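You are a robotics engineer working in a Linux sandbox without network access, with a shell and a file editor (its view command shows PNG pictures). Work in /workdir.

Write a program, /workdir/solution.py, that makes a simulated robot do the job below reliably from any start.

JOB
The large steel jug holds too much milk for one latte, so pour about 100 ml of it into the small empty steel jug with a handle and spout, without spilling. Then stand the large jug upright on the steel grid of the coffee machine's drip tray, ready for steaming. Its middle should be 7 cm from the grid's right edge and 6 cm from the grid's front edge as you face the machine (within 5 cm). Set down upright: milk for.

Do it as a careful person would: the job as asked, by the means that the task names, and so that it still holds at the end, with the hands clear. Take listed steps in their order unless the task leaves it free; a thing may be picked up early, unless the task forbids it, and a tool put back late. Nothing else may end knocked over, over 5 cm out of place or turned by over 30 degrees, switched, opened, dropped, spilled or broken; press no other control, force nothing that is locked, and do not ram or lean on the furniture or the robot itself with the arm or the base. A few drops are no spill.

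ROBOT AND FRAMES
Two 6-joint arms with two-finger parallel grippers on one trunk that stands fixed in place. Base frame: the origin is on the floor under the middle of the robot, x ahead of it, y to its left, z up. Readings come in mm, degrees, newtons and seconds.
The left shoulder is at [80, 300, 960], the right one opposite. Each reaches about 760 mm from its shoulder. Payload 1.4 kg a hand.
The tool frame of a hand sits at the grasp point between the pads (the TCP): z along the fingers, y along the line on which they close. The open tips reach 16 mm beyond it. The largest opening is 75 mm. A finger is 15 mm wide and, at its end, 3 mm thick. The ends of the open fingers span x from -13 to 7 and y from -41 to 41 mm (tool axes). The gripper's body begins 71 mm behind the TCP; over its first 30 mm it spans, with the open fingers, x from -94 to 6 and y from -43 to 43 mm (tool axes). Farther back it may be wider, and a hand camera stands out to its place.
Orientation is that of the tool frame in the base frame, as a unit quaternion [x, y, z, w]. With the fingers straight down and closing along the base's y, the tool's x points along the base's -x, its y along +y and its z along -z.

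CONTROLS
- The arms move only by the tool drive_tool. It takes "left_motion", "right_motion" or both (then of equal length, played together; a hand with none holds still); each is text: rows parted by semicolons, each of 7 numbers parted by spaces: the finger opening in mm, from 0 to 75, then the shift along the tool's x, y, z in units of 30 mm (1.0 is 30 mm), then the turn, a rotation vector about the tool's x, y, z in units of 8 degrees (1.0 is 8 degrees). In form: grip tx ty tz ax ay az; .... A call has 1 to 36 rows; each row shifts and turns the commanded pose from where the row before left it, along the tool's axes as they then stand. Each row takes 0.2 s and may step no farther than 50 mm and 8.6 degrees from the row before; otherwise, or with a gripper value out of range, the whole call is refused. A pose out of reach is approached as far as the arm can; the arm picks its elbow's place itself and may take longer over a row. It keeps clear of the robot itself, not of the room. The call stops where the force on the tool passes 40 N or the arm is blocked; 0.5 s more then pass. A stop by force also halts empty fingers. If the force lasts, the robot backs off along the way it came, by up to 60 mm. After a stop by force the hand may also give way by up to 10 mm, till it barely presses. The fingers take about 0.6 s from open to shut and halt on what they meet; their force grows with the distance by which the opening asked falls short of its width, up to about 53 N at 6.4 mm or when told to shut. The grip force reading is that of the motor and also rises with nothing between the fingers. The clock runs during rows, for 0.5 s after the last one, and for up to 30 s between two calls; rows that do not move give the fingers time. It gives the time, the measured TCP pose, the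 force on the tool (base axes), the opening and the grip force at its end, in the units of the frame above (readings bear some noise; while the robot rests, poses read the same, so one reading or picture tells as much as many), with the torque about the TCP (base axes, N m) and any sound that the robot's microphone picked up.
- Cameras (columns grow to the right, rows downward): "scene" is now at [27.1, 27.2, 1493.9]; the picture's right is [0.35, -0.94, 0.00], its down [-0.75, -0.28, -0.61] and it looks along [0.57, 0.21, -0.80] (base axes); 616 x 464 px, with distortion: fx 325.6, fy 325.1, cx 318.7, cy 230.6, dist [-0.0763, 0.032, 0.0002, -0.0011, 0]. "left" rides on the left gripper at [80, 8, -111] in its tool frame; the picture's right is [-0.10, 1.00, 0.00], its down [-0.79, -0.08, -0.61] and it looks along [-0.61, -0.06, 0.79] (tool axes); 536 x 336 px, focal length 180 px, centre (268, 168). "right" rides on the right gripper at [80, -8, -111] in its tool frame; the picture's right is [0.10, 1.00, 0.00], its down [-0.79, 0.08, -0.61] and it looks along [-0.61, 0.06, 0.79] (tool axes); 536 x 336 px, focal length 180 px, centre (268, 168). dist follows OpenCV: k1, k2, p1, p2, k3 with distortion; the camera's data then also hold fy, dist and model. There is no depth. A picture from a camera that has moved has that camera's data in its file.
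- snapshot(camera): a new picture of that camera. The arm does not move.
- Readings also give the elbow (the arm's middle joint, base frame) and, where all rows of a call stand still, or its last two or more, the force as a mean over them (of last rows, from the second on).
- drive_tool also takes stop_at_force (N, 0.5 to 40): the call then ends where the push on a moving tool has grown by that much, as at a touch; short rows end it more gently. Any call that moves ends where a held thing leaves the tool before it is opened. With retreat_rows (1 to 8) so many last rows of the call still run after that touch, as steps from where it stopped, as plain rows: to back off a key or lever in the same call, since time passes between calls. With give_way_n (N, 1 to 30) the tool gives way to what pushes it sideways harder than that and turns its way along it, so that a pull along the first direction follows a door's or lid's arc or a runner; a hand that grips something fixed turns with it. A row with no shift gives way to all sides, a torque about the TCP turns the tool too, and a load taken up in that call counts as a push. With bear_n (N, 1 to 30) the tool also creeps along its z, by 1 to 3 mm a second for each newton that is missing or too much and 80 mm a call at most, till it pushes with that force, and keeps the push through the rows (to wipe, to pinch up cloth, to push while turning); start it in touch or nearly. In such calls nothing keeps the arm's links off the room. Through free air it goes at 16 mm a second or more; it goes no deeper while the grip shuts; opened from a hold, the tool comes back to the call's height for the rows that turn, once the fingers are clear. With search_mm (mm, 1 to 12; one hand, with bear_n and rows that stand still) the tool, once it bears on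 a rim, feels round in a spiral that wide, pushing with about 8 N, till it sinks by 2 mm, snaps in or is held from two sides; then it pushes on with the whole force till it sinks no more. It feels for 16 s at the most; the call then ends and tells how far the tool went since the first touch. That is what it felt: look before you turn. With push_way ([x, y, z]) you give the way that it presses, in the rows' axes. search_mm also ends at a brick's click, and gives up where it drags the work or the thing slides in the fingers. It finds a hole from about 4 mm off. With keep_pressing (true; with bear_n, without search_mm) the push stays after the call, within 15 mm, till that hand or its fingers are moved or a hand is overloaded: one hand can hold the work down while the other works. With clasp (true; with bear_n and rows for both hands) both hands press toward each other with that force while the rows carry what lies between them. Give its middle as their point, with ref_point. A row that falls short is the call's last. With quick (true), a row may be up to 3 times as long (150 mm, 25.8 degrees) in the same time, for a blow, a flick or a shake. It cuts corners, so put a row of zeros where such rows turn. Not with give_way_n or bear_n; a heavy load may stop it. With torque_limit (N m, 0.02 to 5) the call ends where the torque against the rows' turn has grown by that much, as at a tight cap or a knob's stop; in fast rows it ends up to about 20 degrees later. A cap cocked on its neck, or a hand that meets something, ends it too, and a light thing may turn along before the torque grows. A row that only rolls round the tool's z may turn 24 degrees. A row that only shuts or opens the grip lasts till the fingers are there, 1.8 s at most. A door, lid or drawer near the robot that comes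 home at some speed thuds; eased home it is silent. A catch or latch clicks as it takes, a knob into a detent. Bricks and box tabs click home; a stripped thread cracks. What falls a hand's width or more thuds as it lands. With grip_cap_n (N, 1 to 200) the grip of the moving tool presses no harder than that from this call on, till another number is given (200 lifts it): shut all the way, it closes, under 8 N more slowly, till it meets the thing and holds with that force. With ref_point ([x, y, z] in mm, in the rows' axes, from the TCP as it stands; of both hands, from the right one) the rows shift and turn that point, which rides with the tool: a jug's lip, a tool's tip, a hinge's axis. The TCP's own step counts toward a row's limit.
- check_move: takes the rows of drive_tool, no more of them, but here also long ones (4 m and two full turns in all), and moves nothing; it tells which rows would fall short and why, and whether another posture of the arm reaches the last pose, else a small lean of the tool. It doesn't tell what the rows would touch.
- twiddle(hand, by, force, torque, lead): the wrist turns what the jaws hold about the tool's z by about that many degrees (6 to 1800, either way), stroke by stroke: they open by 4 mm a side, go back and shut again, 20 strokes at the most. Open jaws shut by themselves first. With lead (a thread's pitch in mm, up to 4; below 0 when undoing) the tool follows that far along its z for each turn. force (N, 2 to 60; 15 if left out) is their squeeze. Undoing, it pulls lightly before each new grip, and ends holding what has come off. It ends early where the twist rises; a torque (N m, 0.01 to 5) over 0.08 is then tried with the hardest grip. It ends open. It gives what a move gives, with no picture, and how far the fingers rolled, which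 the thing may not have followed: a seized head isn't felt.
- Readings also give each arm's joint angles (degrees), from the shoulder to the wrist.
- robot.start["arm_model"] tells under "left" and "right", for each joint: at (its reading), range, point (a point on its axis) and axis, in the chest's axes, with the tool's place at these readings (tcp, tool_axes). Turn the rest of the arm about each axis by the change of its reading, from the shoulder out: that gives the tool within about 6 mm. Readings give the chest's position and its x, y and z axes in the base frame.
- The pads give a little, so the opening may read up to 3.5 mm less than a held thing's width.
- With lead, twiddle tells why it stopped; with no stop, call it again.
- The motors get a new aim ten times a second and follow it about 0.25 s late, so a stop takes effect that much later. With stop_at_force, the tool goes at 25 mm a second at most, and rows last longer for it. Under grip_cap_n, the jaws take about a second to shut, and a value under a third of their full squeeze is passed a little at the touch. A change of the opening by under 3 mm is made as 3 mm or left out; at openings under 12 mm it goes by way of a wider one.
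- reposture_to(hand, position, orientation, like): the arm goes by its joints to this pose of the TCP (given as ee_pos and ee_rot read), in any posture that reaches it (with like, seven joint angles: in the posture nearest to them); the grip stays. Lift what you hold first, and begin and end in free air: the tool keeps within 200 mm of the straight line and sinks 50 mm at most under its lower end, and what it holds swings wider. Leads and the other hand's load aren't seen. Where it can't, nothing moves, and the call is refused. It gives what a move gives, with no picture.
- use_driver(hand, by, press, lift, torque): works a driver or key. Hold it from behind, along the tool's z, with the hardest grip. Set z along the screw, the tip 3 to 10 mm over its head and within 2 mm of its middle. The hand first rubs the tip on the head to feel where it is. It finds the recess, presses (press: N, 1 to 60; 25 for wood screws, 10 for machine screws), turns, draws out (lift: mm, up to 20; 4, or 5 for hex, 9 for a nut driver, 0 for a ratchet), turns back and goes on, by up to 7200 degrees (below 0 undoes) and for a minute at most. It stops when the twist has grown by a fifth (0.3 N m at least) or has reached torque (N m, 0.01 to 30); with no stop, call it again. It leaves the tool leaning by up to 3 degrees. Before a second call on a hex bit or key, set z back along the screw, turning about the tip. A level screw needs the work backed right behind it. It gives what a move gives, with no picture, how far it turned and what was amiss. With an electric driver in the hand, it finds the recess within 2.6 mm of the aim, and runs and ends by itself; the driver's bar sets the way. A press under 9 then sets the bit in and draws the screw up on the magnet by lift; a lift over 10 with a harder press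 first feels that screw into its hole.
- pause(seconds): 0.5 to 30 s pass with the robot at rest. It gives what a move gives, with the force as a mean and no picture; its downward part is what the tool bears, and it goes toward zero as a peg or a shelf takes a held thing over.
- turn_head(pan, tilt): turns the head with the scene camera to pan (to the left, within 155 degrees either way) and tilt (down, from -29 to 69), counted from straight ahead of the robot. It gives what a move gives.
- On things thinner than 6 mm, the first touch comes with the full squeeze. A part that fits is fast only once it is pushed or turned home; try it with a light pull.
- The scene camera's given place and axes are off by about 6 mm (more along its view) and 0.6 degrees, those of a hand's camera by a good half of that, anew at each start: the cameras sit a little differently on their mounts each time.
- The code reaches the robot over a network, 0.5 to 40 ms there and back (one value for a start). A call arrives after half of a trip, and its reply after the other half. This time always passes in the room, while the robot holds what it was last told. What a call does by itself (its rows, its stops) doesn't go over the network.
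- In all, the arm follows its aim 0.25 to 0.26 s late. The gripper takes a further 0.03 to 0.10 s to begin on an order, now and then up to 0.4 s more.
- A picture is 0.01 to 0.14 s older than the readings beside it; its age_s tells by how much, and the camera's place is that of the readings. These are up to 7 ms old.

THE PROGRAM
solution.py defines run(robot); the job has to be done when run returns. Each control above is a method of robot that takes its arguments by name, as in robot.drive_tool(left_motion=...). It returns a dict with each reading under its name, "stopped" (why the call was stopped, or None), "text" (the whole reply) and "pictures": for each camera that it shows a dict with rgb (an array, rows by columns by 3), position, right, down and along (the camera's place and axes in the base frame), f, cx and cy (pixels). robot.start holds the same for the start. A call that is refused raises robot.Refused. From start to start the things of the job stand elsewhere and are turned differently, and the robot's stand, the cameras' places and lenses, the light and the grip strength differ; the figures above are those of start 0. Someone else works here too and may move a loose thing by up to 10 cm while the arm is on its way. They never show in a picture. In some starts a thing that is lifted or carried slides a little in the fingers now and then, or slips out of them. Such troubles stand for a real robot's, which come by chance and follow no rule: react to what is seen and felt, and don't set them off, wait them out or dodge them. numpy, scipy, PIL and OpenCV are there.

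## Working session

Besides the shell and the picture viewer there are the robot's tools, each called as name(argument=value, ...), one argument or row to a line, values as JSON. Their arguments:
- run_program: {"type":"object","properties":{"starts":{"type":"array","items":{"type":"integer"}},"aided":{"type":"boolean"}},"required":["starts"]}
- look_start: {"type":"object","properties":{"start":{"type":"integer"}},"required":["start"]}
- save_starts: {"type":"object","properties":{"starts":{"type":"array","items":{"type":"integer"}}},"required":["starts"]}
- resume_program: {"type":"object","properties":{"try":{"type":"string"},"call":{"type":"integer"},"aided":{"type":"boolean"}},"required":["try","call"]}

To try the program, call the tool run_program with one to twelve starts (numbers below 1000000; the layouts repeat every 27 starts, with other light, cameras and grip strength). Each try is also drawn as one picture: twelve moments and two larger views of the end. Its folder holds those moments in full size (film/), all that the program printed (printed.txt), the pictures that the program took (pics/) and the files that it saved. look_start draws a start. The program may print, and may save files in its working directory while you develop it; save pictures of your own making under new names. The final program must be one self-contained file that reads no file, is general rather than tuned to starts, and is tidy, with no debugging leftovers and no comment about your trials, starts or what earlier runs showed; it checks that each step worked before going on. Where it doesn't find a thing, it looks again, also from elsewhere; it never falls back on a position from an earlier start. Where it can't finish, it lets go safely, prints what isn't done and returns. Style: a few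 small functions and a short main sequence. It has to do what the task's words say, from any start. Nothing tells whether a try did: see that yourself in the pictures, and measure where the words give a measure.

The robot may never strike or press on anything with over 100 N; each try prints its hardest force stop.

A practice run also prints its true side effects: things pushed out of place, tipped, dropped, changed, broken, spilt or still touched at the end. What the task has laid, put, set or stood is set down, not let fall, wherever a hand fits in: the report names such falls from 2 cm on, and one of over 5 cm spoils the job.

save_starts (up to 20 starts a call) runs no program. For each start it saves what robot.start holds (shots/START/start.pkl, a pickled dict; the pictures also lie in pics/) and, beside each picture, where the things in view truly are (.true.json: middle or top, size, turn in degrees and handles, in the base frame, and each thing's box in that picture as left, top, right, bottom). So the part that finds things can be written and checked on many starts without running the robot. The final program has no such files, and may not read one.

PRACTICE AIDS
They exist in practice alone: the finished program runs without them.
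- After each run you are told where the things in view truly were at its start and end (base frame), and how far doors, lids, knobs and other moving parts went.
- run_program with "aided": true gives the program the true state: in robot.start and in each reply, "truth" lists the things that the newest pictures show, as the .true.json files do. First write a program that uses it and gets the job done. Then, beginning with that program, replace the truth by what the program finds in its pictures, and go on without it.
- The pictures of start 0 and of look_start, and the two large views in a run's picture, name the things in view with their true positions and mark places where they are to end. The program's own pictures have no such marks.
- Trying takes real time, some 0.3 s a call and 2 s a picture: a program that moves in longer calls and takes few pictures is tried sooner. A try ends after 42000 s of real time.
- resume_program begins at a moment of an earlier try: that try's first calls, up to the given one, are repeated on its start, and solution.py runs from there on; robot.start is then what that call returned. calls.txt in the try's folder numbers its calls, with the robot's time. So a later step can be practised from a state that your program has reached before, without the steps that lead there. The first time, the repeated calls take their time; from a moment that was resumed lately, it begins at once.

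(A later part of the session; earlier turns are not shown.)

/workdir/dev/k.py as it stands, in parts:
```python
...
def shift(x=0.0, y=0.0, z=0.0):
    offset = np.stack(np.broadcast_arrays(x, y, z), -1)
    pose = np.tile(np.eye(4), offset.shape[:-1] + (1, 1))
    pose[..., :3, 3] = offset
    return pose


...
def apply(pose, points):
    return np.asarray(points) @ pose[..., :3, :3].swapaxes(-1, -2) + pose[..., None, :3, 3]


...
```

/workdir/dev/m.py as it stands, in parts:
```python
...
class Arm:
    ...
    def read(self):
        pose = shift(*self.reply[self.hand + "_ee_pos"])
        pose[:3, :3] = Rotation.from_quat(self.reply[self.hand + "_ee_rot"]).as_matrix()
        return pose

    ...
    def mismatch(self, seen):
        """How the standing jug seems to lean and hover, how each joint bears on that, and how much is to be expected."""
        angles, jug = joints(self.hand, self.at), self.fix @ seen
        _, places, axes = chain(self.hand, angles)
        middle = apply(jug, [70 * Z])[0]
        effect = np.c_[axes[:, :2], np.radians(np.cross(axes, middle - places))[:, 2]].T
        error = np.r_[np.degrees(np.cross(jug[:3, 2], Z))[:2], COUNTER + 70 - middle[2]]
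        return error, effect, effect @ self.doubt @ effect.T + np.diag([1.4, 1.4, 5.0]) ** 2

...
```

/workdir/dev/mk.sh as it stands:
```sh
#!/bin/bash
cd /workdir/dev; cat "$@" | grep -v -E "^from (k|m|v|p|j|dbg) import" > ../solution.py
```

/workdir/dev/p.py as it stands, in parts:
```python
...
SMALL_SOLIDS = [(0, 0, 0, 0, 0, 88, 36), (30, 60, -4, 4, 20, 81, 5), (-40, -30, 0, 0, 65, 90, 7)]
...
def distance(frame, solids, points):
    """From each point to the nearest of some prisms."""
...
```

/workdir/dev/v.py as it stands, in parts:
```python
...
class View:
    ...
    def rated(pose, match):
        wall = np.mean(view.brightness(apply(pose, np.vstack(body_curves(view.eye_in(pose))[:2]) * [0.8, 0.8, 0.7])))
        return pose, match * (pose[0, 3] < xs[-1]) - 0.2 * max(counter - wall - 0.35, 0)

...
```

```bash
cd /workdir/dev; python - <<'E'
s=open('m.py').read()
s=s.replace('"""How the standing jug seems to lean and hover, how each joint bears on that, and how much is to be expected."""','"""How the standing jug seems to lean and hover, how each joint bears on that, and the scatter to expect."""')
open('m.py','w').write(s)
E
./mk.sh k.py v.py p.py m.py j.py; cd ..; awk 'length>120' solution.py; python -m pyflakes solution.py 2>&1 | head; python - <<'E'
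import ast,re
src=open('/workdir/solution.py').read()
t=ast.parse(src)
names=set()
for n in ast.walk(t):
    if isinstance(n,(ast.FunctionDef,ast.ClassDef)): names.add(n.name)
    if isinstance(n,ast.Name) and isinstance(n.ctx,ast.Store): names.add(n.id)
    if isinstance(n,ast.Attribute) and isinstance(n.ctx,ast.Store): names.add(n.attr)
    if isinstance(n,ast.alias): names.add(n.asname or n.name)
for n in sorted(names):
    if len(re.findall(r'\b'+re.escape(n)+r'\b',src))<2: print('unused',n)
E
grep -n -i -E "open\(|pickle|truth|trial|debug|start [0-9]" solution.py; wc -l solution.py; cat dev/v.py dev/p.py
```

```text
python3.13: No module named pyflakes
320:        trials = []
324:            trials.append((matches.max(), poses[matches.argmax()]))
325:        guess = max(trials, key=lambda trial: trial[0])[1]
1145 solution.py
from k import *


# ---------------------------------------------------------------- shapes

# A jug's frame has its origin under its axis and x toward the handle; the small jug is the large one scaled.
SMALL = np.diag([0.82, 0.82, 0.82, 1.0])
LIP = np.array([-55.7, 0.0, 109.0])
# The machine's frame has its origin on the grid's front right corner, x to the back and y to the left.
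GRID_HEIGHT = COUNTER + 61
MACHINE_EDGES = [
    [(-39, 0, -4), (-39, 268, -4)], [(-41, -22, -59), (-41, 290, -59)], [(109, 0, 0), (109, 160, 0)],
    [(109, 0, 0), (-37, 0, 0), (-41, 0, -55)], [(91, 268, 0), (-37, 268, 0), (-41, 268, -55)],
    [(-41, 84, -57), (-41, 84, -41), (-41, 184, -41), (-41, 184, -57)],
    [(0, 0, 186), (0, 268, 186)], [(0, 0, 294), (0, 268, 294)],
    [(0, 202, 214), (0, 260, 214), (0, 260, 252), (0, 202, 252), (0, 202, 214)]]


def ring(radius, azimuth, height):
    azimuth = np.radians(azimuth)
    return np.stack(np.broadcast_arrays(radius * np.cos(azimuth), radius * np.sin(azimuth), height), -1)


def wall_radius(height):
    return np.interp(height, [6, 50, 95], [44.0, 41.3, 39.3])


def rim(around):
    spout = np.exp(-((180 - np.abs(around)) / 17.4) ** 3)
    return ring(41.2 + 14.5 * spout, around, 105.2 + 4.1 * spout)


def body_curves(eye):
    """The sides and the foot of a jug as they show from a point in its frame."""
    facing, height = np.degrees(np.arctan2(eye[1], eye[0])), np.linspace(6, 95, 14)
    radius = wall_radius(height)
    half = np.degrees(np.arccos(np.clip((radius - 0.053 * (eye[2] - height)) / np.hypot(*eye[:2]), -1, 1)))
    return [ring(radius, facing + half, height), ring(radius, facing - half, height),
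            ring(43.3, facing + np.linspace(-0.9, 0.9, 20) * half[0], 1.5)]


def handle_curves():
    bend = np.linspace(0, np.pi / 2, 4)
    profile = np.r_[np.linspace([42, 0, 97], [64.5, 0, 96.4], 6),
                    np.c_[67.6 + 8.5 * np.sin(bend), 0 * bend, 87.9 + 8.5 * np.cos(bend)],
                    np.linspace([76.1, 0, 84], [72.4, 0, 27], 10)]
    return [profile + 8.9 * Y, profile - 8.9 * Y, np.linspace([72.4, -6, 27], [72.4, 6, 27], 4)]


def sticker_curves():
    around, height = np.linspace(-126, -54, 13), np.linspace(15, 23, 3)
    return ([ring(wall_radius(edge) + 0.3, around, edge) for edge in (14, 24)]
            + [ring(wall_radius(height) + 0.3, end, height) for end in around[[0, -1]]])


def strokes(curves):
    """The points of some curves and their tangents."""
    return np.vstack(curves), np.vstack([np.gradient(curve, axis=0) for curve in curves])


def bare_jug_outline(eye, more=()):
    """The visible edges of a jug without its handle, which the fingers cover when it is held."""
    points, tangents = strokes([rim(np.r_[-180:-140:3.0, -140:140:7.0, 140:181:3.0]), *body_curves(eye),
                                *sticker_curves(), *more])
    toward = (eye - points) / np.linalg.norm(eye - points, axis=1)[:, None]
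    x, y, z = (points[:, None] + toward[:, None] * np.arange(6, 130, 4)[:, None]).T
    behind = ((np.hypot(x, y) < 42.5 - 0.06 * z) & (z > 0) & (z < 103)).any(0)
    under_spout = (points[:, 0] < -30) & (points[:, 2] > 45) & (points[:, 2] < 100)
    return points[~behind & ~under_spout], tangents[~behind & ~under_spout]


def jug_outline(eye):
    return bare_jug_outline(eye, handle_curves())


def unblocked(eye, targets, centres, radii):
    """Whether each target shows from the eye past some balls."""
    ray = (targets - eye)[..., None, :]
    along = (((centres - eye) * ray).sum(-1) / np.square(ray).sum(-1)).clip(0, 1)
    return (np.linalg.norm(eye + along[..., None] * ray - centres, axis=-1) > radii).all(-1)


def partly_hidden(shape, pose, centres, radii):
    """A shape at about this pose, without what some balls hide of it."""
    def outline(eye):
        points, tangents = shape(eye)
        shown = unblocked(eye, points, apply(inverse(pose), centres), radii / np.linalg.norm(pose[:3, 0]))
        return (points[shown], tangents[shown]) if shown.sum() > 20 else (points, tangents)
    return outline


def machine_outline(eye):
    return strokes([np.linspace(a, b, int(np.linalg.norm(np.subtract(a, b)) / 10) + 3)[1:-1]
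                    for edge in MACHINE_EDGES for a, b in zip(edge, edge[1:])])


# ---------------------------------------------------------------- seeing

class View:
    """A picture with its camera, and how strongly edges of twelve directions run through each pixel."""

    def __init__(self, picture):
        self.picture, self.eye = picture, np.array(picture["position"], float)
        grey = np.log(picture["rgb"].astype(np.float32).mean(2) + 12)
        gx, gy, gxx, gxy, gyy = (gaussian_filter(grey, 1.0, order=order)
                                 for order in [(0, 1), (1, 0), (0, 2), (1, 1), (2, 0)])
        angle = np.arange(12, dtype=np.float32)[:, None, None] * np.float32(np.pi / 12)
        c, s = np.cos(angle), np.sin(angle)
        strength = np.hypot(c * gx + s * gy, c * c * gxx + 2 * c * s * gxy + s * s * gyy)
        strength /= strength + 0.04
        self.edges = {0: strength - 0.7 * np.roll(strength, 6, 0)}
        for blur in (1, 2, 4):
            self.edges[blur] = np.array([cv2.GaussianBlur(layer, (0, 0), blur) for layer in self.edges[0]])

    def pixels(self, points):
        camera = self.picture
        seen = (points - self.eye) @ np.array([camera["right"], camera["down"], camera["along"]]).T
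        depth = np.maximum(seen[..., 2], 1.0)
        x, y = seen[..., 0] / depth, seen[..., 1] / depth
        k1, k2, p1, p2, k3 = camera.get("dist", np.zeros(5))
        r2 = np.minimum(x * x + y * y, 2.0)
        gain = 1 + r2 * (k1 + r2 * (k2 + r2 * k3))
        x, y = x * gain + 2 * p1 * x * y + p2 * (r2 + 2 * x * x), y * gain + p1 * (r2 + 2 * y * y) + 2 * p2 * x * y
        return camera["cx"] - 0.5 + camera["f"] * x, camera["cy"] - 0.5 + camera.get("fy", camera["f"]) * y

    def brightness(self, points, colours=slice(3)):
        layer = np.log(self.picture["rgb"][..., colours].mean(2) + 12)
        return map_coordinates(layer, self.pixels(points)[::-1], order=1, mode="nearest")

    def match(self, poses, outline, blur):
        """How well an outline lies on the picture's edges at each pose."""
        points, tangents = outline
        u, v = self.pixels(apply(poses, points))
        u2, v2 = self.pixels(apply(poses, points + 0.1 * tangents))
        layer = np.round(np.arctan2(u2 - u, v - v2) * 12 / np.pi) % 12
        return map_coordinates(self.edges[blur], [layer, v, u], order=1, cval=0.1).mean(-1)

    def eye_in(self, pose):
        return apply(inverse(pose), [self.eye])[0]

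    def fit(self, shape, guess, spread, blurs=(4, 4, 2, 2, 2, 2, 1, 1, 1, 1, 0, 0, 0, 0, 0)):
        """The best pose of a shape and its match; spread is how far the guess may be off, in shifts and turns."""
        random = np.random.default_rng(0)

        def moved(change):
            change = change * spread
            return shift(*change[..., :3].T) @ guess @ shift(z=70) @ spin(change[..., 3:]) @ shift(z=-70)

        mean, covariance = np.zeros(6), np.eye(6)
        for index, blur in enumerate(blurs):
            outline = shape(self.eye_in(moved(mean)))
            changes = random.multivariate_normal(mean, covariance, 1500 if index < 2 else 400)
            scores = self.match(moved(changes), outline, blur) - 0.002 * np.square(changes).sum(1)
            best = changes[np.argsort(-scores)[:30]]
            mean, covariance = best.mean(0), 1.4 * np.cov(best.T) + 1e-4 * np.eye(6)
        return moved(mean), self.match(moved(mean), outline, 0)


def grid(*axes):
    return [values.ravel() for values in np.meshgrid(*axes)]


def jug_candidates(view, scale, xs, ys):
    """Places on the counter where a jug of this scale fits the picture, each with its match."""
    x, y = grid(xs, ys)
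    facing = np.degrees(np.arctan2(view.eye[1] - y, view.eye[0] - x))
    round_part = strokes([ring(41.2, np.arange(0, 360, 9), 105.2), *body_curves(np.array([500, 0, 600]))])
    scores = view.match(shift(x, y, COUNTER) @ turn(Z, facing) @ scale, round_part, 1)
    found = []
    for _ in range(4):
        peak = scores.argmax()
        scores[np.hypot(x - x[peak], y - y[peak]) < 40] = -1
        near = shift(*grid(x[peak] + np.arange(-12, 13, 4), y[peak] + np.arange(-6, 7, 3), COUNTER))
        trials = []
        for yaw in np.arange(0, 360, 8.0):
            poses = near @ turn(Z, yaw) @ scale
            matches = view.match(poses, jug_outline(view.eye_in(poses[0])), 0)
            trials.append((matches.max(), poses[matches.argmax()]))
        guess = max(trials, key=lambda trial: trial[0])[1]
        found.append(view.fit(jug_outline, guess, [5, 5, 0, 0, 0, 6], (1, 1, 0, 0, 0)))
    return found


def find_jugs(view, machine, scales):
    """The pose and match of each jug; no two may be the same thing, and a jug's steel mirrors the counter."""
    xs, ys = np.arange(350, machine[0, 3] - 55, 5), np.arange(-500, 500, 5)
    counter = np.median(view.brightness(np.stack(grid(xs[::5], ys[::5], COUNTER), -1)))

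    def rated(pose, match):
        wall = np.mean(view.brightness(apply(pose, np.vstack(body_curves(view.eye_in(pose))[:2]) * [0.8, 0.8, 0.7])))
        return pose, match * (pose[0, 3] < xs[-1]) - 0.2 * max(counter - wall - 0.35, 0)

    choices = product(*([rated(*found) for found in jug_candidates(view, scale, xs, ys)] for scale in scales))
    distinct = [choice for choice in choices if all(apart(a[0], b[0]) > 70 for a, b in combinations(choice, 2))]
    return max(distinct, key=lambda choice: sum(match for _, match in choice))


def find_machine(view):
    poses = shift(*grid(np.arange(640, 820, 8), np.arange(-500, 400, 6), GRID_HEIGHT))
    guess = poses[view.match(poses, machine_outline(None), 2).argmax()]
    return view.fit(machine_outline, guess, [10, 10, 0, 0, 0, 1.5], (2, 2, 1, 1, 1, 0, 0))


# ---------------------------------------------------------------- the milk

def inside_of_jug():
    """The middles of the 2 mm cubes that fill the large jug."""
    x, y, z = grid(np.arange(-57, 45, 2.0), np.arange(-45, 46, 2.0), np.arange(3, 110, 2.0))
    spout = np.hypot(*rim(np.degrees(np.arctan2(y, x)))[:, :2].T) - 40
    inside = np.hypot(x, y) < wall_radius(z) - 1.8 + spout * np.clip((z - 60) / 49, 0, 1) ** 2
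    return np.c_[x, y, z][inside]


CUBES, CUBE_ML = inside_of_jug(), 0.008
BLUE = slice(2, 3)  # milk in shadow differs from the steel most in this colour


def tilt_for(volume):
    """The tilt at which so much milk just reaches the lip."""
    tilts = np.arange(85, 15, -1.0)
    below = [((CUBES - LIP) @ [np.sin(angle), 0, np.cos(angle)] < 0).sum() for angle in np.radians(tilts)]
    return np.interp(volume, CUBE_ML * np.array(below), tilts)


def milk_volume(view, jug):
    """The milk in a nearly upright jug, from the line where it meets the far wall, and that line's contrast."""
    eye, levels = view.eye_in(jug), np.arange(10, 88, 0.25)[:, None]
    around = np.degrees(np.arctan2(-eye[1], -eye[0])) + np.linspace(-50, 50, 41)
    edge = ring(wall_radius(levels) - 1, around, levels)
    edge[..., 2] -= edge[..., :2] @ jug[2, :2]
    at_rim = edge + (eye - edge) * (105 - edge[..., 2:]) / (eye[2] - edge[..., 2:])
    visible = np.hypot(at_rim[..., 0], at_rim[..., 1]) < 36
    below, above = (view.brightness(apply(jug, edge + offset * Z), BLUE) for offset in (-1.5, 1.5))
    rise = below - above
    contrast = gaussian_filter((rise.clip(-0.3, 0.3) * visible).sum(1) / np.maximum(visible.sum(1), 20), 2)
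    level = levels[contrast.argmax(), 0]
    return CUBE_ML * ((level - CUBES[:, 2]) / 2 + 0.5).clip(0, 1).sum(), contrast.max()
from v import *


# ---------------------------------------------------------------- planning

Grasp = namedtuple("Grasp", "hand aim tool wedged cost")  # the tool in the jug's frame: as aimed, and as it holds
Room = namedtuple("Room", "eye machine small large", defaults=[None])

# Obstacles are upright prisms with rounded corners: x, y and z ranges, and the radius.
MACHINE_SOLIDS = [(-32, 300, -25, 293, -61, -12, 0), (120, 300, -25, 293, 0, 450, 0), (-5, 300, -25, 293, 182, 450, 0),
                  (66, 66, 75, 75, 158, 190, 40), (26, 26, 7, 7, 70, 190, 8), (76, 76, 204, 204, 0, 190, 34),
                  (-30, 300, 293, 900, -61, 60, 0), (-30, 300, -600, -60, -61, 40, 0)]
SMALL_SOLIDS = [(0, 0, 0, 0, 0, 88, 36), (30, 60, -4, 4, 20, 81, 5), (-40, -30, 0, 0, 65, 90, 7)]
LARGE_SOLIDS = [(0, 0, 0, 0, 0, 108, 44), (-50, 72, 0, 0, 25, 108, 9)]
BASE_SOLIDS = [(320, 2000, -2000, 2000, 0, COUNTER - 15, 0), (-100, 30, -130, 130, 0, 1600, 50)]
# The hand and the held jug are sets of balls: x, y, z and the radius.
HAND_BALLS = np.array([(x, side * y, z, r) for side in (1, -1) for x, y, z, r in
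                       [(0, 20, 4, 12), (-12, 26, -24, 22), (-36, 28, -60, 36), (-44, 20, -95, 42)]]
                      + [(-44, 0, -135, 38), (95, 0, -122, 20), (55, 0, -132, 14), (15, 0, -140, 14)])
JUG_BALLS = np.array([(*point, 8) for height in (10, 40, 70, 98)
                      for point in ring(wall_radius(height) - 6, np.arange(0, 360, 45), height)]
                     + [(-49, 0, 103, 7), (-41, 0, 86, 7), (70, 0, 32, 9), (72, 0, 62, 9)])
SKIM, CLEAR = 18.0, 120.0  # lifts for moving the jug on the counter, and over the small jug
AZIMUTHS = np.arange(0, 360, 12.0)


def grasps_of(hand, side):
    """A level hand takes the flat top of the handle from the side, so that rolling the wrist pours.

    To carry and pour, the lower finger is wedged between wall and handle, where it bears the jug by its shape.
    A plain pinch on the handle or on the rim serves to stand the jug elsewhere first.
    """
    def on_handle(slant, from_axis=51.0, depth=0.0):
        axes = tool_axes(side * (slant - 90), 0, -side * 90.0)
        return shift(from_axis / np.cos(np.radians(slant)), 0, 94) @ axes @ shift(z=depth)

    on_rim = turn(Z, [-132, -104, -76, -48, 48, 76, 104, 132]) @ shift(39, 0, 99) @ tool_axes(side * 90.0, 38)
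    return ([Grasp(hand, on_handle(9), on_handle(13, 47.3, 5.5), True, 0.5)]
            + [Grasp(hand, on_handle(slant), on_handle(slant), False, 0) for slant in (2, 13, 24)]
            + [Grasp(hand, tool, tool, False, 4) for tool in on_rim])


GRASPS = [grasp for hand in SIDE for side in (1, -1) for grasp in grasps_of(hand, side)]


def distance(frame, solids, points):
    """From each point to the nearest of some prisms."""
    back = inverse(frame)
    local = points @ back[:3, :3].T + back[:3, 3]
    x, y, z = local[..., 0], local[..., 1], local[..., 2]
    return np.min([np.hypot(np.maximum(np.hypot(x - x.clip(x0, x1), y - y.clip(y0, y1)) - radius, 0),
                            z - z.clip(z0, z1)) for x0, x1, y0, y1, z0, z1, radius in solids], 0)


def clearance(room, centres, radii):
    obstacles = [(np.eye(4), BASE_SOLIDS), (room.machine, MACHINE_SOLIDS),
                 (room.small, SMALL_SOLIDS), (room.large, LARGE_SOLIDS)]
    gaps = [distance(frame, solids, centres) for frame, solids in obstacles if frame is not None]
    return (np.min(gaps, 0) - radii).min(-1)


def arm_balls(hand, angles):
    tool, places, axes = chain(hand, angles)
    forearm = places[..., 2:3, :] + np.linspace(0, 1, 5)[:, None] * (places[..., 3:4, :] - places[..., 2:3, :])
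    wrist = places[..., 4:5, :] + SIDE[hand] * np.array([[0], [72]]) * axes[..., 4:5, :]
    return (np.concatenate([apply(tool, HAND_BALLS[:, :3]), forearm, wrist], -2),
            np.r_[HAND_BALLS[:, 3], 55, 45, 40, 40, 45, 48, 44])


def risk(room, hand, tools, jugs=None):
    """Grows as tool poses near a joint's limit or an obstacle; infinite where they can't be taken."""
    angles = joints(hand, tools)
    usable = slack(angles) > 7
    gap = clearance(room, *arm_balls(hand, angles[usable]))
    if jugs is not None:
        gap = np.minimum(gap, clearance(room, apply(jugs[usable], JUG_BALLS[:, :3]), JUG_BALLS[:, 3]))
    risks = np.full(usable.shape, np.inf)
    risks[usable] = np.where(gap > 6, (12 / slack(angles[usable])) ** 2 + (12 / np.maximum(gap, 6)) ** 2, np.inf)
    return risks


def carry_risk(room, grasp, jugs):
    return risk(room, grasp.hand, jugs @ grasp.tool, jugs)


def carrying_height(grasp):
    return CLEAR if grasp.wedged else 50


def raised(hand, tools):
    """Tool poses with the fingers raised as far as the wrist allows, so that the handle stays deep on them."""
    tools, pitches = tools[:, None], np.arange(0, -RAISE - 0.1, -0.25)
    poses = tool_axes(azimuth_of(tools[..., 2]), pitches, 90 * np.sign(tools[..., 2, 1]))
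    poses[..., 3] = tools[..., 3]
    angles = joints(hand, poses)
    allowed = (slack(angles) > 1) & (np.abs(angles - angles[:, :1]).max(-1) < 35)
    return poses[np.arange(len(poses)), allowed[:, 1:].cumprod(1).sum(1)]


def approach(tool):
    """The tool's poses on the way to a grasp: looking from above, before the jug, close to it and on it."""
    looking = shift(z=85 + 90 * tool[..., 2, 2]) @ tool @ shift(15, 0, -62)
    return np.stack([looking, tool @ shift(-6, 0, -62), tool @ shift(z=-30), tool], -3)


def pick_risk(room, grasp, jugs):
    reaching = risk(room, grasp.hand, approach(jugs @ grasp.aim)).max(-1)
    return np.maximum(reaching, carry_risk(room, grasp, shift(z=SKIM) @ jugs)) + grasp.cost


def skim_risk(room, grasp, jug, stations):
    """The risk of moving the jug low over the counter to each station."""
    start, ends = (joints(grasp.hand, shift(z=SKIM) @ pose @ grasp.tool) for pose in (jug, stations))
    tools = chain(grasp.hand, np.linspace(start, ends, 9))[0]
    return carry_risk(room, grasp, tools @ inverse(grasp.tool)).max(0)


def pour_poses(small, azimuth, tilt, margin=14.0):
    """The jug tilted with its lip over the small one's mouth, as low as keeps the two apart."""
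    tilted = shift(*small[:3, 3]) @ turn(Z, azimuth) @ shift(3, 0, 108) @ turn(Y, -np.asarray(tilt)) @ shift(*-LIP)
    raised = shift(z=np.arange(0, 130, 2.0)) @ tilted[..., None, :, :]
    gaps = (distance(small, SMALL_SOLIDS, apply(raised, JUG_BALLS[:, :3])) - JUG_BALLS[:, 3]).min(-1)
    return shift(z=2.0 * (gaps < margin).sum(-1)) @ tilted


def in_sight(room, grasp, jugs, targets):
    """Whether the head camera sees the targets past the arm that holds the jug."""
    centres, radii = arm_balls(grasp.hand, joints(grasp.hand, jugs @ grasp.tool))
    return unblocked(room.eye, targets, centres, radii + 12)


def best(risks, options):
    return risks.min(), options[risks.argmin()]


def plan_pour(room, grasp):
    """The risk and the handle's azimuth of the best way to pour."""
    jugs = pour_poses(room.small, AZIMUTHS[:, None], [0, 30, 45, 60, 72.0])
    seen = (in_sight(room, grasp, jugs[:, 2], apply(jugs[:, 2], [105 * Z])[:, 0])
            & in_sight(room, grasp, jugs[:, 0], room.small[:3, 3] + 88 * Z))
    toward = room.eye[:2] - room.small[:2, 3]
    facing_away = jugs[:, 0, :2, 0] @ toward / np.linalg.norm(toward)
    height = apply(jugs[:, 2], [LIP])[:, 0, 2] - COUNTER - 108
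    risks = carry_risk(room, grasp, jugs).max(-1) + 0.5 * (facing_away + 0.4) ** 2 + height / 60
    return best(np.where(seen, risks, np.inf), AZIMUTHS)


def plan_gauge(room, grasp):
    """The risk and the jug's pose of the best way to show its inside to the head camera."""
    ahead, sideways, azimuth = grid([225, 250], SIDE[grasp.hand] * np.array([0, 50]), AZIMUTHS)
    away = np.hypot(ahead, sideways)
    jugs = shift(*room.eye) @ shift(ahead, sideways, -105 - 1.35 * away) @ turn(Z, azimuth)
    seen = in_sight(room, grasp, jugs, jugs[:, :3, 3] + 105 * Z) & in_sight(room, grasp, jugs, jugs[:, :3, 3] + 10 * Z)
    return best(np.where(seen, carry_risk(room, grasp, jugs) + away / 200 - 1, np.inf), jugs)


def way_in(jug):
    """The jug's poses from before the machine to just over its place on the grid."""
    return shift(np.array([-150, -120, -90, -60, -30, 0]), 0, np.array([50, 50, 40, 26, 22, 20])) @ jug[..., None, :, :]


def plan_place(room, grasp):
    """The risk and the jug's pose of the best way to stand it on the grid."""
    short, aside, azimuth = grid([0, 6, 12, 20], [6, 12, 18], AZIMUTHS)
    jugs = room.machine @ shift(GOAL[0] - short, GOAL[1] + aside) @ turn(Z, azimuth)
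    way_out = risk(room, grasp.hand, jugs @ grasp.tool @ shift(z=-60))
    risks = np.maximum(carry_risk(room, grasp, way_in(jugs)).max(-1), way_out)
    return best(risks + (short / 8) ** 2 + aside / 60, jugs)


def plan_showing(room, grasp, target):
    """The jug's pose before the machine in which the arm hides little of it from the head camera."""
    turned = np.arange(-48, 49, 12.0)
    jugs = shift(z=25) @ way_in(target)[0] @ turn(Z, turned)
    marks = apply(jugs, ring(41, *grid(np.arange(0, 360, 45), [40, 105])))
    hidden = 1 - in_sight(room, grasp, jugs[:, None], marks).mean(1)
    return best(carry_risk(room, grasp, jugs) + 6 * hidden + np.abs(turned) / 30, jugs)[1]


def plan_stations(room, near, goal_risks):
    """Poses to stand the jug at, and for each the risk of going on from there to the goal."""
    x, y, azimuth = grid([420, 480], np.clip(near[1, 3], -120, 120) + np.arange(-240, 241, 60), AZIMUTHS)
    stations = shift(x, y, COUNTER) @ turn(Z, azimuth)
    risks = np.array([pick_risk(room, grasp, stations) for grasp in GRASPS])
    totals = np.array(goal_risks)
    for _ in range(3):
        onward = (risks + totals[:, None]).min(0) + 2 + np.abs(y - near[1, 3]) / 400
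        totals = np.minimum(goal_risks, (risks + onward).min(1))
    return stations, onward


def lowering_risk(room, grasp, stations):
    """The risk of standing a carried jug down at each station."""
    return carry_risk(room, grasp, shift(z=carrying_height(grasp)) @ stations) + pick_risk(room, grasp, stations)


def plan_grasp(room, stood, goal_risks, misses):
    """The risk ahead, the number of the next grasp, and the station to move the jug to, if any.

    The jug's poses so far, the present one last, are given so that it isn't moved round in a circle.
    """
    jug, ends = stood[-1], [150 * X, -150 * X]
    stations, onward = plan_stations(room, jug, goal_risks)
    for pose in stood:
        onward = onward + 3 * (np.linalg.norm(apply(stations, ends) - apply(pose, ends), axis=-1).max(-1) < 70)
    options = []
    for index, grasp in enumerate(GRASPS):
        taking = pick_risk(room, grasp, jug) + 1.5 * misses[index] ** 2
        if taking < np.inf:
            risks = skim_risk(room, grasp, jug, stations) + pick_risk(room, grasp, stations) + onward
            moving, station = best(risks, stations)
            carrying = (lowering_risk(room, grasp, stations) + onward).min() + 1 if grasp.wedged else np.inf
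            options += [(taking + min(goal_risks[index], carrying), index, None), (taking + moving, index, station)]
    return min(options, key=lambda option: option[0], default=(np.inf, None, None))


def route(room, hand, start, end, held):
    """Tool poses from start to end: directly, or with the arm drawn in on the way if that is clearer."""
    middle = joints(hand, np.array([start, end])).mean(0)
    drawn_in = chain(hand, np.r_[middle[0], 0, 125, middle[1:4].sum() - 125, middle[4:]])[0]

    def crowding(tools):
        gap = clearance(room, *arm_balls(hand, joints(hand, tools)))
        if held is not None:
            gap = np.minimum(gap, clearance(room, apply(tools @ inverse(held), JUG_BALLS[:, :3]), JUG_BALLS[:, 3]))
        return np.square(np.maximum(25 - gap, 0)).sum()

    direct, around = joint_path(hand, [start, end]), joint_path(hand, [start, drawn_in, end])
    return around if room and crowding(around) + 100 < crowding(direct) else direct
```

```bash
cd /workdir/dev; python - <<'E'
s=open('v.py').read()
s=s.replace("trials = []","turned = []").replace("trials.append(","turned.append(").replace("max(trials, key=lambda trial: trial[0])","max(turned, key=lambda rated: rated[0])")
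open('v.py','w').write(s)
s=open('p.py').read()
s=s.replace("""    raised = shift(z=np.arange(0, 130, 2.0)) @ tilted[..., None, :, :]
    gaps = (distance(small, SMALL_SOLIDS, apply(raised, JUG""","""    lifted = shift(z=np.arange(0, 130, 2.0)) @ tilted[..., None, :, :]
    gaps = (distance(small, SMALL_SOLIDS, apply(lifted, JUG""")
open('p.py','w').write(s)
E
./mk.sh k.py v.py p.py m.py j.py; mkdir -p bak080; cp k.py v.py p.py m.py j.py bak080/; cd ..; awk 'length>120' solution.py; python -c "import solution; print('ok')"; grep -n -i trial solution.py; grep -n "^# ---" -B3 solution.py | head -60; md5sum solution.py
```

```text
ok
32-ATTEMPTS = 8
33-
34-
35:# ---------------------------------------------------------------- geometry
--
92-    return start @ shift(*(share * offset).T) @ spin(share * angle)
93-
94-
95:# ---------------------------------------------------------------- arm model
--
147-    return np.minimum(angles - JOINT_LOW, JOINT_HIGH - angles).min(-1)
148-
149-
150:# ---------------------------------------------------------------- shapes
--
240-                    for edge in MACHINE_EDGES for a, b in zip(edge, edge[1:])])
241-
242-
243:# ---------------------------------------------------------------- seeing
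--
347-    return view.fit(machine_outline, guess, [10, 10, 0, 0, 0, 1.5], (2, 2, 1, 1, 1, 0, 0))
348-
349-
350:# ---------------------------------------------------------------- the milk
--
383-    return CUBE_ML * ((level - CUBES[:, 2]) / 2 + 0.5).clip(0, 1).sum(), contrast.max()
384-
385-
386:# ---------------------------------------------------------------- planning
--
611-    return around if room and crowding(around) + 100 < crowding(direct) else direct
612-
613-
614:# ---------------------------------------------------------------- moving
--
807-        return jug
808-
809-
810:# ---------------------------------------------------------------- the job
7f19849347b89763e0b998f52685bd3d  solution.py
```

run_program(
  starts=[117,118,120,122,123,124],
)

```text
start 117: the program ran to its end; ended at 225 s after 94 calls; force stops 0; side effects: milk jug tipped; spilled 130 ml or g; small jug was pushed out of place; something was spilt; picture: runs/080_start117/film.png
truly, at the start (base frame, mm): milk jug middle [525.0, -37.0, 955.0], turned -20.0 degrees; small milk jug middle [560.0, 351.0, 945.0], turned -125.0 degrees; brewing spot top [792.0, 122.0, 961.0], turned -90.0 degrees; top coffee cabinet drawer middle [555.0, 100.0, 771.0], slid to 0.0 (shut 0.0, open 475.0)
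truly, at the end (base frame, mm): milk jug middle [611.0, 566.0, 938.0], turned 78.0 degrees; small milk jug middle [440.0, 548.0, 945.0], turned -112.0 degrees; brewing spot top [793.0, 122.0, 961.0], turned -90.0 degrees
truly, parts that move: top coffee cabinet drawer slides from 0 (shut) to 475 (open) mm: 0 at the start, 0 to 0 on the way, 0 at the end; steam wand turns from 0 (shut) to 45 (open) degrees: -0 at the start, -0 to -0 on the way, -0 at the end; two-cup button slides from 0 (shut) to 2 (open) mm: -0 at the start, -0 to -0 on the way, -0 at the end; one-cup button slides from 0 (shut) to 2 (open) mm: -0 at the start, -0 to -0 on the way, -0 at the end; steam dial turns from 0 (shut) to 60 (open) degrees: 0 at the start, 0 to 0 on the way, 0 at the end; program button slides from 0 (shut) to 2 (open) mm: -0 at the start, -0 to -0 on the way, -0 at the end; dose dial turns from 0 (shut) to 60 (open) degrees: 60 at the start, 60 to 60 on the way, 60 at the end; grind button slides from 0 (shut) to 2 (open) mm: -0 at the start, -0 to -0 on the way, -0 at the end
Poured so far: 30 ml
Poured so far: 102 ml
Not done: the large jug isn't seen standing on the grid.

start 118: the program ran to its end; ended at 225 s after 95 calls; force stops 0; side effects: none; picture: runs/080_start118/film.png
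truly, at the start (base frame, mm): milk jug middle [484.0, 56.0, 955.0], turned 165.0 degrees; small milk jug middle [429.0, 294.0, 945.0], turned -79.0 degrees; brewing spot top [792.0, 122.0, 961.0], turned -90.0 degrees; top coffee cabinet drawer middle [555.0, 100.0, 771.0], slid to 0.0 (shut 0.0, open 475.0)
truly, at the end (base frame, mm): milk jug middle [775.0, 141.0, 1016.0], turned 98.0 degrees; small milk jug middle [429.0, 294.0, 945.0], turned -79.0 degrees; brewing spot top [792.0, 122.0, 961.0], turned -90.0 degrees
truly, parts that move: top coffee cabinet drawer slides from 0 (shut) to 475 (open) mm: 0 at the start, 0 to 0 on the way, 0 at the end; steam wand turns from 0 (shut) to 45 (open) degrees: -0 at the start, -0 to -0 on the way, -0 at the end; two-cup button slides from 0 (shut) to 2 (open) mm: -0 at the start, -0 to -0 on the way, -0 at the end; one-cup button slides from 0 (shut) to 2 (open) mm: -0 at the start, -0 to -0 on the way, -0 at the end; program button slides from 0 (shut) to 2 (open) mm: -0 at the start, -0 to -0 on the way, -0 at the end; dose dial turns from 0 (shut) to 60 (open) degrees: 60 at the start, 60 to 60 on the way, 60 at the end; grind button slides from 0 (shut) to 2 (open) mm: -0 at the start, -0 to -0 on the way, -0 at the end; steam dial turns from 0 (shut) to 60 (open) degrees: 0 at the start, 0 to 0 on the way, 0 at the end
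Poured so far: 51 ml
Poured so far: 96 ml
Done: about 96 ml are poured, and the large jug stands on the grid.

start 120: the program ran to its end; ended at 224 s after 97 calls; force stops 0; side effects: none; picture: runs/080_start120/film.png
truly, at the start (base frame, mm): milk jug middle [452.0, 18.0, 955.0], turned -25.0 degrees; small milk jug middle [534.0, 330.0, 945.0], turned -104.0 degrees; brewing spot top [792.0, 122.0, 961.0], turned -90.0 degrees; top coffee cabinet drawer middle [555.0, 100.0, 771.0], slid to 0.0 (shut 0.0, open 475.0)
truly, at the end (base frame, mm): milk jug middle [779.0, 142.0, 1016.0], turned 110.0 degrees; small milk jug middle [534.0, 330.0, 945.0], turned -105.0 degrees
truly, parts that move: top coffee cabinet drawer slides from 0 (shut) to 475 (open) mm: 0 at the start, 0 to 0 on the way, 0 at the end; steam wand turns from 0 (shut) to 45 (open) degrees: -0 at the start, -0 to -0 on the way, -0 at the end; two-cup button slides from 0 (shut) to 2 (open) mm: -0 at the start, -0 to -0 on the way, -0 at the end; one-cup button slides from 0 (shut) to 2 (open) mm: -0 at the start, -0 to -0 on the way, -0 at the end; program button slides from 0 (shut) to 2 (open) mm: -0 at the start, -0 to -0 on the way, -0 at the end; dose dial turns from 0 (shut) to 60 (open) degrees: 60 at the start, 60 to 60 on the way, 60 at the end; steam dial turns from 0 (shut) to 60 (open) degrees: 0 at the start, 0 to 0 on the way, 0 at the end; grind button slides from 0 (shut) to 2 (open) mm: -0 at the start, -0 to -0 on the way, -0 at the end
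Poured so far: 58 ml
Poured so far: 99 ml
Done: about 99 ml are poured, and the large jug stands on the grid.

start 122: the program ran to its end; ended at 223 s after 103 calls; force stops 0; side effects: none; picture: runs/080_start122/film.png
truly, at the start (base frame, mm): milk jug middle [413.0, 138.0, 955.0], turned 58.0 degrees; small milk jug middle [609.0, 195.0, 945.0], turned -170.0 degrees; brewing spot top [792.0, 122.0, 961.0], turned -90.0 degrees; top coffee cabinet drawer middle [555.0, 100.0, 771.0], slid to 0.0 (shut 0.0, open 475.0)
truly, at the end (base frame, mm): milk jug middle [778.0, 141.0, 1016.0], turned 112.0 degrees; small milk jug middle [609.0, 195.0, 945.0], turned -170.0 degrees; brewing spot top [792.0, 122.0, 961.0], turned -90.0 degrees
truly, parts that move: top coffee cabinet drawer slides from 0 (shut) to 475 (open) mm: 0 at the start, 0 to 0 on the way, 0 at the end; dose dial turns from 0 (shut) to 60 (open) degrees: 60 at the start, 60 to 60 on the way, 60 at the end; grind button slides from 0 (shut) to 2 (open) mm: -0 at the start, -0 to -0 on the way, -0 at the end; program button slides from 0 (shut) to 2 (open) mm: -0 at the start, -0 to -0 on the way, -0 at the end; power button slides from 0 (shut) to 2 (open) mm: -0 at the start, -0 to -0 on the way, -0 at the end; one-cup button slides from 0 (shut) to 2 (open) mm: -0 at the start, -0 to -0 on the way, -0 at the end; two-cup button slides from 0 (shut) to 2 (open) mm: -0 at the start, -0 to -0 on the way, -0 at the end; steam wand turns from 0 (shut) to 45 (open) degrees: -0 at the start, -0 to -0 on the way, -0 at the end
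Poured so far: 54 ml
Poured so far: 100 ml
Done: about 100 ml are poured, and the large jug stands on the grid.

start 123: the program ran to its end; ended at 221 s after 94 calls; force stops 0; side effects: none; picture: runs/080_start123/film.png
truly, at the start (base frame, mm): milk jug middle [519.0, 92.0, 955.0], turned 0.0 degrees; small milk jug middle [566.0, 234.0, 945.0], turned 78.0 degrees; brewing spot top [792.0, 122.0, 961.0], turned -90.0 degrees; top coffee cabinet drawer middle [555.0, 100.0, 771.0], slid to 0.0 (shut 0.0, open 475.0)
truly, at the end (base frame, mm): milk jug middle [775.0, 142.0, 1016.0], turned 109.0 degrees; small milk jug middle [566.0, 234.0, 945.0], turned 78.0 degrees
truly, parts that move: top coffee cabinet drawer slides from 0 (shut) to 475 (open) mm: 0 at the start, 0 to 0 on the way, 0 at the end; steam wand turns from 0 (shut) to 45 (open) degrees: -0 at the start, -0 to -0 on the way, -0 at the end; two-cup button slides from 0 (shut) to 2 (open) mm: -0 at the start, -0 to -0 on the way, -0 at the end; one-cup button slides from 0 (shut) to 2 (open) mm: -0 at the start, -0 to -0 on the way, -0 at the end; program button slides from 0 (shut) to 2 (open) mm: -0 at the start, -0 to -0 on the way, -0 at the end; dose dial turns from 0 (shut) to 60 (open) degrees: 60 at the start, 60 to 60 on the way, 60 at the end; grind button slides from 0 (shut) to 2 (open) mm: -0 at the start, -0 to -0 on the way, -0 at the end; power button slides from 0 (shut) to 2 (open) mm: -0 at the start, -0 to -0 on the way, -0 at the end
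Poured so far: 41 ml
Poured so far: 95 ml
Done: about 95 ml are poured, and the large jug stands on the grid.

start 124: the program ran to its end; ended at 213 s after 96 calls; force stops 0; side effects: none; picture: runs/080_start124/film.png
truly, at the start (base frame, mm): milk jug middle [514.0, 15.0, 955.0], turned 45.0 degrees; small milk jug middle [499.0, 161.0, 945.0], turned -160.0 degrees; brewing spot top [792.0, 122.0, 961.0], turned -90.0 degrees; top coffee cabinet drawer middle [555.0, 100.0, 771.0], slid to 0.0 (shut 0.0, open 475.0)
truly, at the end (base frame, mm): milk jug middle [772.0, 134.0, 1016.0], turned 99.0 degrees; small milk jug middle [499.0, 161.0, 945.0], turned -160.0 degrees
truly, parts that move: top coffee cabinet drawer slides from 0 (shut) to 475 (open) mm: 0 at the start, 0 to 0 on the way, 0 at the end; steam wand turns from 0 (shut) to 45 (open) degrees: -0 at the start, -0 to -0 on the way, -0 at the end; two-cup button slides from 0 (shut) to 2 (open) mm: -0 at the start, -0 to -0 on the way, -0 at the end; one-cup button slides from 0 (shut) to 2 (open) mm: -0 at the start, -0 to -0 on the way, -0 at the end; program button slides from 0 (shut) to 2 (open) mm: -0 at the start, -0 to -0 on the way, -0 at the end; dose dial turns from 0 (shut) to 60 (open) degrees: 60 at the start, 60 to 60 on the way, 60 at the end; steam dial turns from 0 (shut) to 60 (open) degrees: 0 at the start, 0 to 0 on the way, 0 at the end; grind button slides from 0 (shut) to 2 (open) mm: -0 at the start, -0 to -0 on the way, -0 at the end
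Poured so far: 57 ml
Poured so far: 95 ml
Done: about 95 ml are poured, and the large jug stands on the grid.
```

View /workdir/runs/080_start117/film.png

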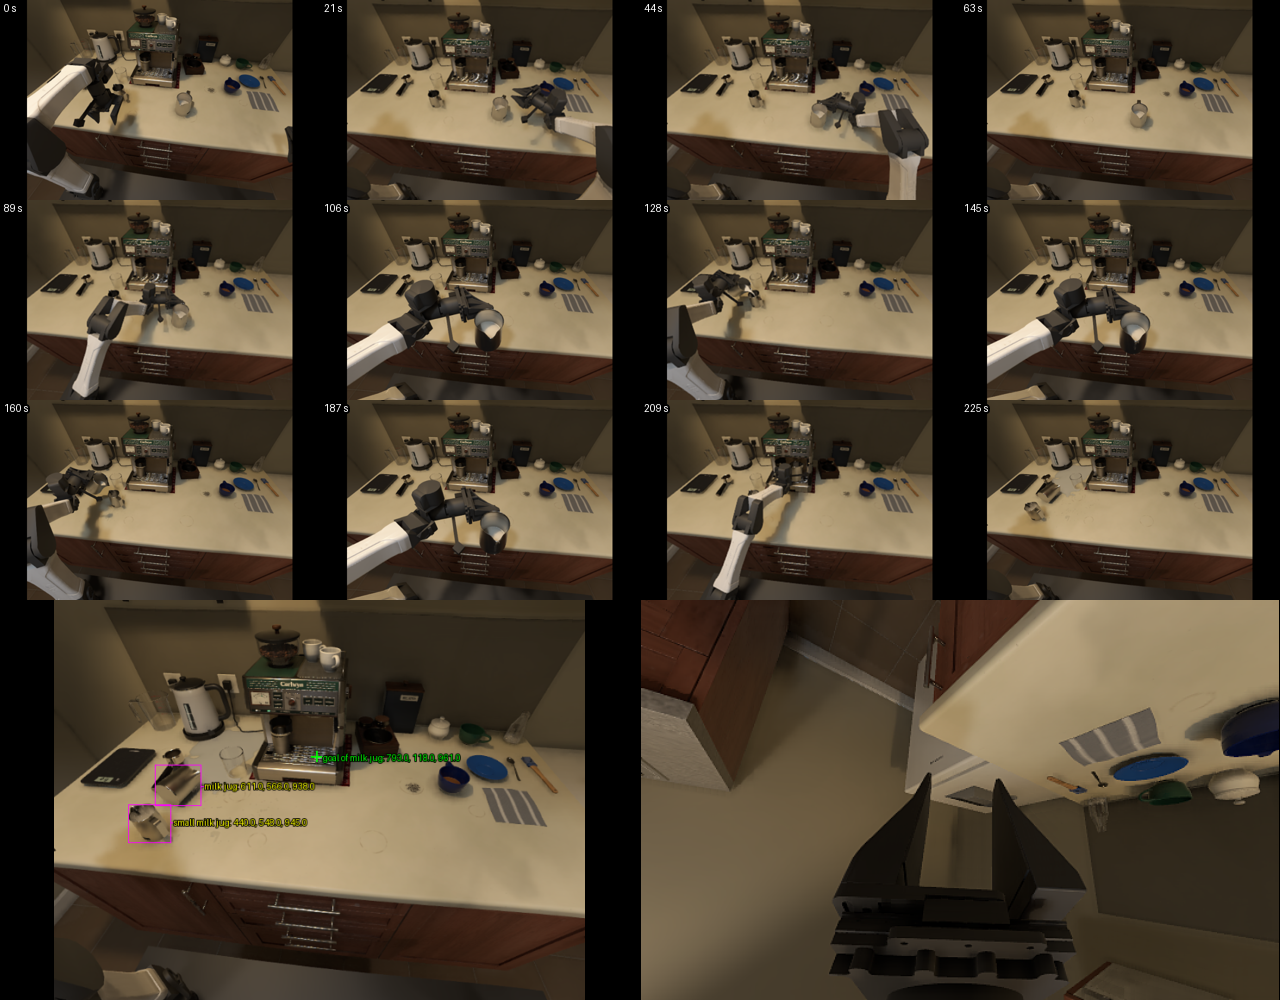

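```bash
cd /workdir/runs/080_start117; ls . pics film; cut -c1-200 calls.txt | tail -40; cat ../../dev/spy.py
```

```text
.:
calls.txt
film
film.png
pics
printed.txt
solution.py

film:
00_0s.png
01_21s.png
02_44s.png
03_63s.png
04_89s.png
05_106s.png
06_128s.png
07_145s.png
08_160s.png
09_187s.png
10_209s.png
11_225s.png

pics:
000_left.json
000_left.png
000_right.json
000_right.png
000_scene.json
000_scene.png
006_scene.json
006_scene.png
010_right.json
010_right.png
012_right.json
012_right.png
033_scene.json
033_scene.png
036_left.json
036_left.png
039_left.json
039_left.png
057_scene.json
057_scene.png
063_scene.json
063_scene.png
065_scene.json
065_scene.png
077_scene.json
077_scene.png
083_scene.json
083_scene.png
085_scene.json
085_scene.png
097_scene.json
097_scene.png
103_scene.json
103_scene.png
116_scene.json
116_scene.png
55 130.8 s drive_tool
56 136.0 s drive_tool
57 137.6 s drive_tool
58 141.9 s drive_tool
59 143.7 s drive_tool
60 145.2 s pause
61 145.3 s snapshot
62 147.3 s drive_tool
63 151.7 s drive_tool
64 153.4 s drive_tool
65 154.4 s drive_tool
66 154.4 s snapshot
67 159.8 s drive_tool
68 159.8 s snapshot
69 162.4 s drive_tool
70 163.3 s drive_tool
71 168.9 s drive_tool
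72 172.2 s drive_tool
73 177.6 s drive_tool
74 179.2 s drive_tool
75 183.5 s drive_tool
76 185.3 s drive_tool
77 186.8 s pause
78 186.9 s snapshot
79 188.8 s drive_tool
80 194.0 s drive_tool
81 195.8 s drive_tool
82 196.7 s drive_tool
83 196.8 s snapshot
84 199.1 s drive_tool
85 203.5 s drive_tool
86 205.4 s drive_tool
87 208.6 s drive_tool
88 209.7 s drive_tool
89 211.5 s drive_tool
90 214.1 s drive_tool
91 215.8 s drive_tool
92 217.8 s drive_tool
93 225.0 s drive_tool
94 225.0 s snapshot


import pickle, time
np.set_printoptions(suppress=True, linewidth=200, precision=1)
LOG = []
class Spy:
    def __init__(s, robot): s.robot = robot; s.start = robot.start; s.Refused = robot.Refused
    def __getattr__(s, name):
        def call(**kw):
            r = getattr(s.robot, name)(**kw)
            LOG.append(dict(call=name, kw=kw, r={k: v for k, v in r.items() if k != 'pictures'}))
            return r
        return call
def _wrap(owner, name, what):
    f = owner[name] if isinstance(owner, dict) else getattr(owner, name)
    def g(*a, **k):
        LOG.append(dict(call='>' + name)); out = f(*a, **k); LOG.append(dict(call='<' + name, **what(a, out))); return out
    if isinstance(owner, dict): owner[name] = g
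    else: setattr(owner, name, g)
_wrap(View, 'fit', lambda a, o: dict(shape=a[1].__name__ if a[1].__name__!='outline' else ('bare_masked' if abs(np.linalg.norm(a[2][:3,0])-1)<.01 else 'small_masked'), pts=apply(o[0], a[1](a[0].eye_in(o[0]))[0]).astype(np.float32) if len(LOG)<1e9 else 0, guess=a[2], spread=a[3], pose=o[0], match=o[1]))
_wrap(globals(), 'milk_volume', lambda a, o: dict(jug=a[1], out=o))
_wrap(globals(), 'find_jugs', lambda a, o: dict(machine=a[1], out=o))
_wrap(globals(), 'plan_grasp', lambda a, o: dict(risk=o[0], grasp=o[1], station=o[2]))
_wrap(globals(), 'tip', lambda a, o: dict(args=a[1:], reached=a[0].steepest, small=a[0].room.small))
for _n in ('pick_up', 'set_down', 'stand_on_grid', 'stand_aside'): _wrap(globals(), _n, lambda a, o: dict(target=a[0].jug, tool=a[0].hold and a[0].hold.grasp.tool.copy(), offset=a[0].hold and a[0].hold.offset.copy()))
_wrap(Arm, 'surprise', lambda a, o: dict(out=o))
_wrap(Arm, 'calibrate', lambda a, o: dict(hand=a[0].hand, bias=a[0].bias.copy(), jug=a[0].fix @ a[1]))
_wrap(Hold, 'find', lambda a, o: dict(tool=a[0].grasp.tool.copy(), offset=a[0].offset.copy(), jug=a[0].jug))
_wrap(Job, '__init__', lambda a, o: globals().update(JOB=a[0]) or {})
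def peek(job):
    """dev only: look into the small jug with a hand camera"""
    if job.hold or not job.placed: return
    s = job.room.small[:3, 3]; opts = []
    for hand in SIDE:
        cam = np.array([80, 8 * SIDE[hand], -111.]); along = np.array([-.61, -.06 * SIDE[hand], .79])
        for az in np.arange(-90, 91, 15.):
            for roll in (0, 180, 90, -90):
                for pitch in (10, 25, 40, 55, 70, 85):
                    T = tool_axes(az, pitch, roll); d = T[:3, :3] @ along
                    for el in (62,):
                        h = d[:2] / np.linalg.norm(d[:2]); ray = np.r_[h * np.cos(np.radians(el)), -np.sin(np.radians(el))]
                        ang = np.degrees(np.arccos(ray @ d)); inT = T[:3, :3].T @ ray
                        if ang > 32 or inT[0] < -.5: continue
                        opts.append((hand, shift(*(s + 86 * Z - 135 * ray - T[:3, :3] @ cam)) @ T))
    room = job.room
    rs = [risk(room, h, T[None])[0] + (30 / max(clearance(room, *arm_balls(h, joints(h, T))), 1)) ** 2 + 2 * (not job.arms[h].bias.any()) for h, T in opts]
    if min(rs) > 6: return print('no peek')
    h, T = opts[int(np.argmin(rs))]; arm = job.arms[h]
    travel(job, arm, shift(z=40) @ T); arm.go(T); arm.settle(5); v = job.view(h)
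    J, m = v.fit(jug_outline, inverse(arm.fix) @ room.small @ SMALL, [14, 14, 8, 2, 2, 5])
    LOG.append(dict(call='peek', pose=J, fix=arm.fix))
    J = J.copy(); out = milk_volume(v, J)
    print('PEEK', round(m, 2), round(out[0] * .82 ** 3), round(out[1], 3))
    arm.go(shift(z=60) @ T)
_run = run
def run(robot):
    try:
        _run(Spy(robot))
        try: peek(JOB)
        except Setback as e: print('peek failed', e)
    finally: pickle.dump(LOG, open('log.pkl', 'wb'))
```

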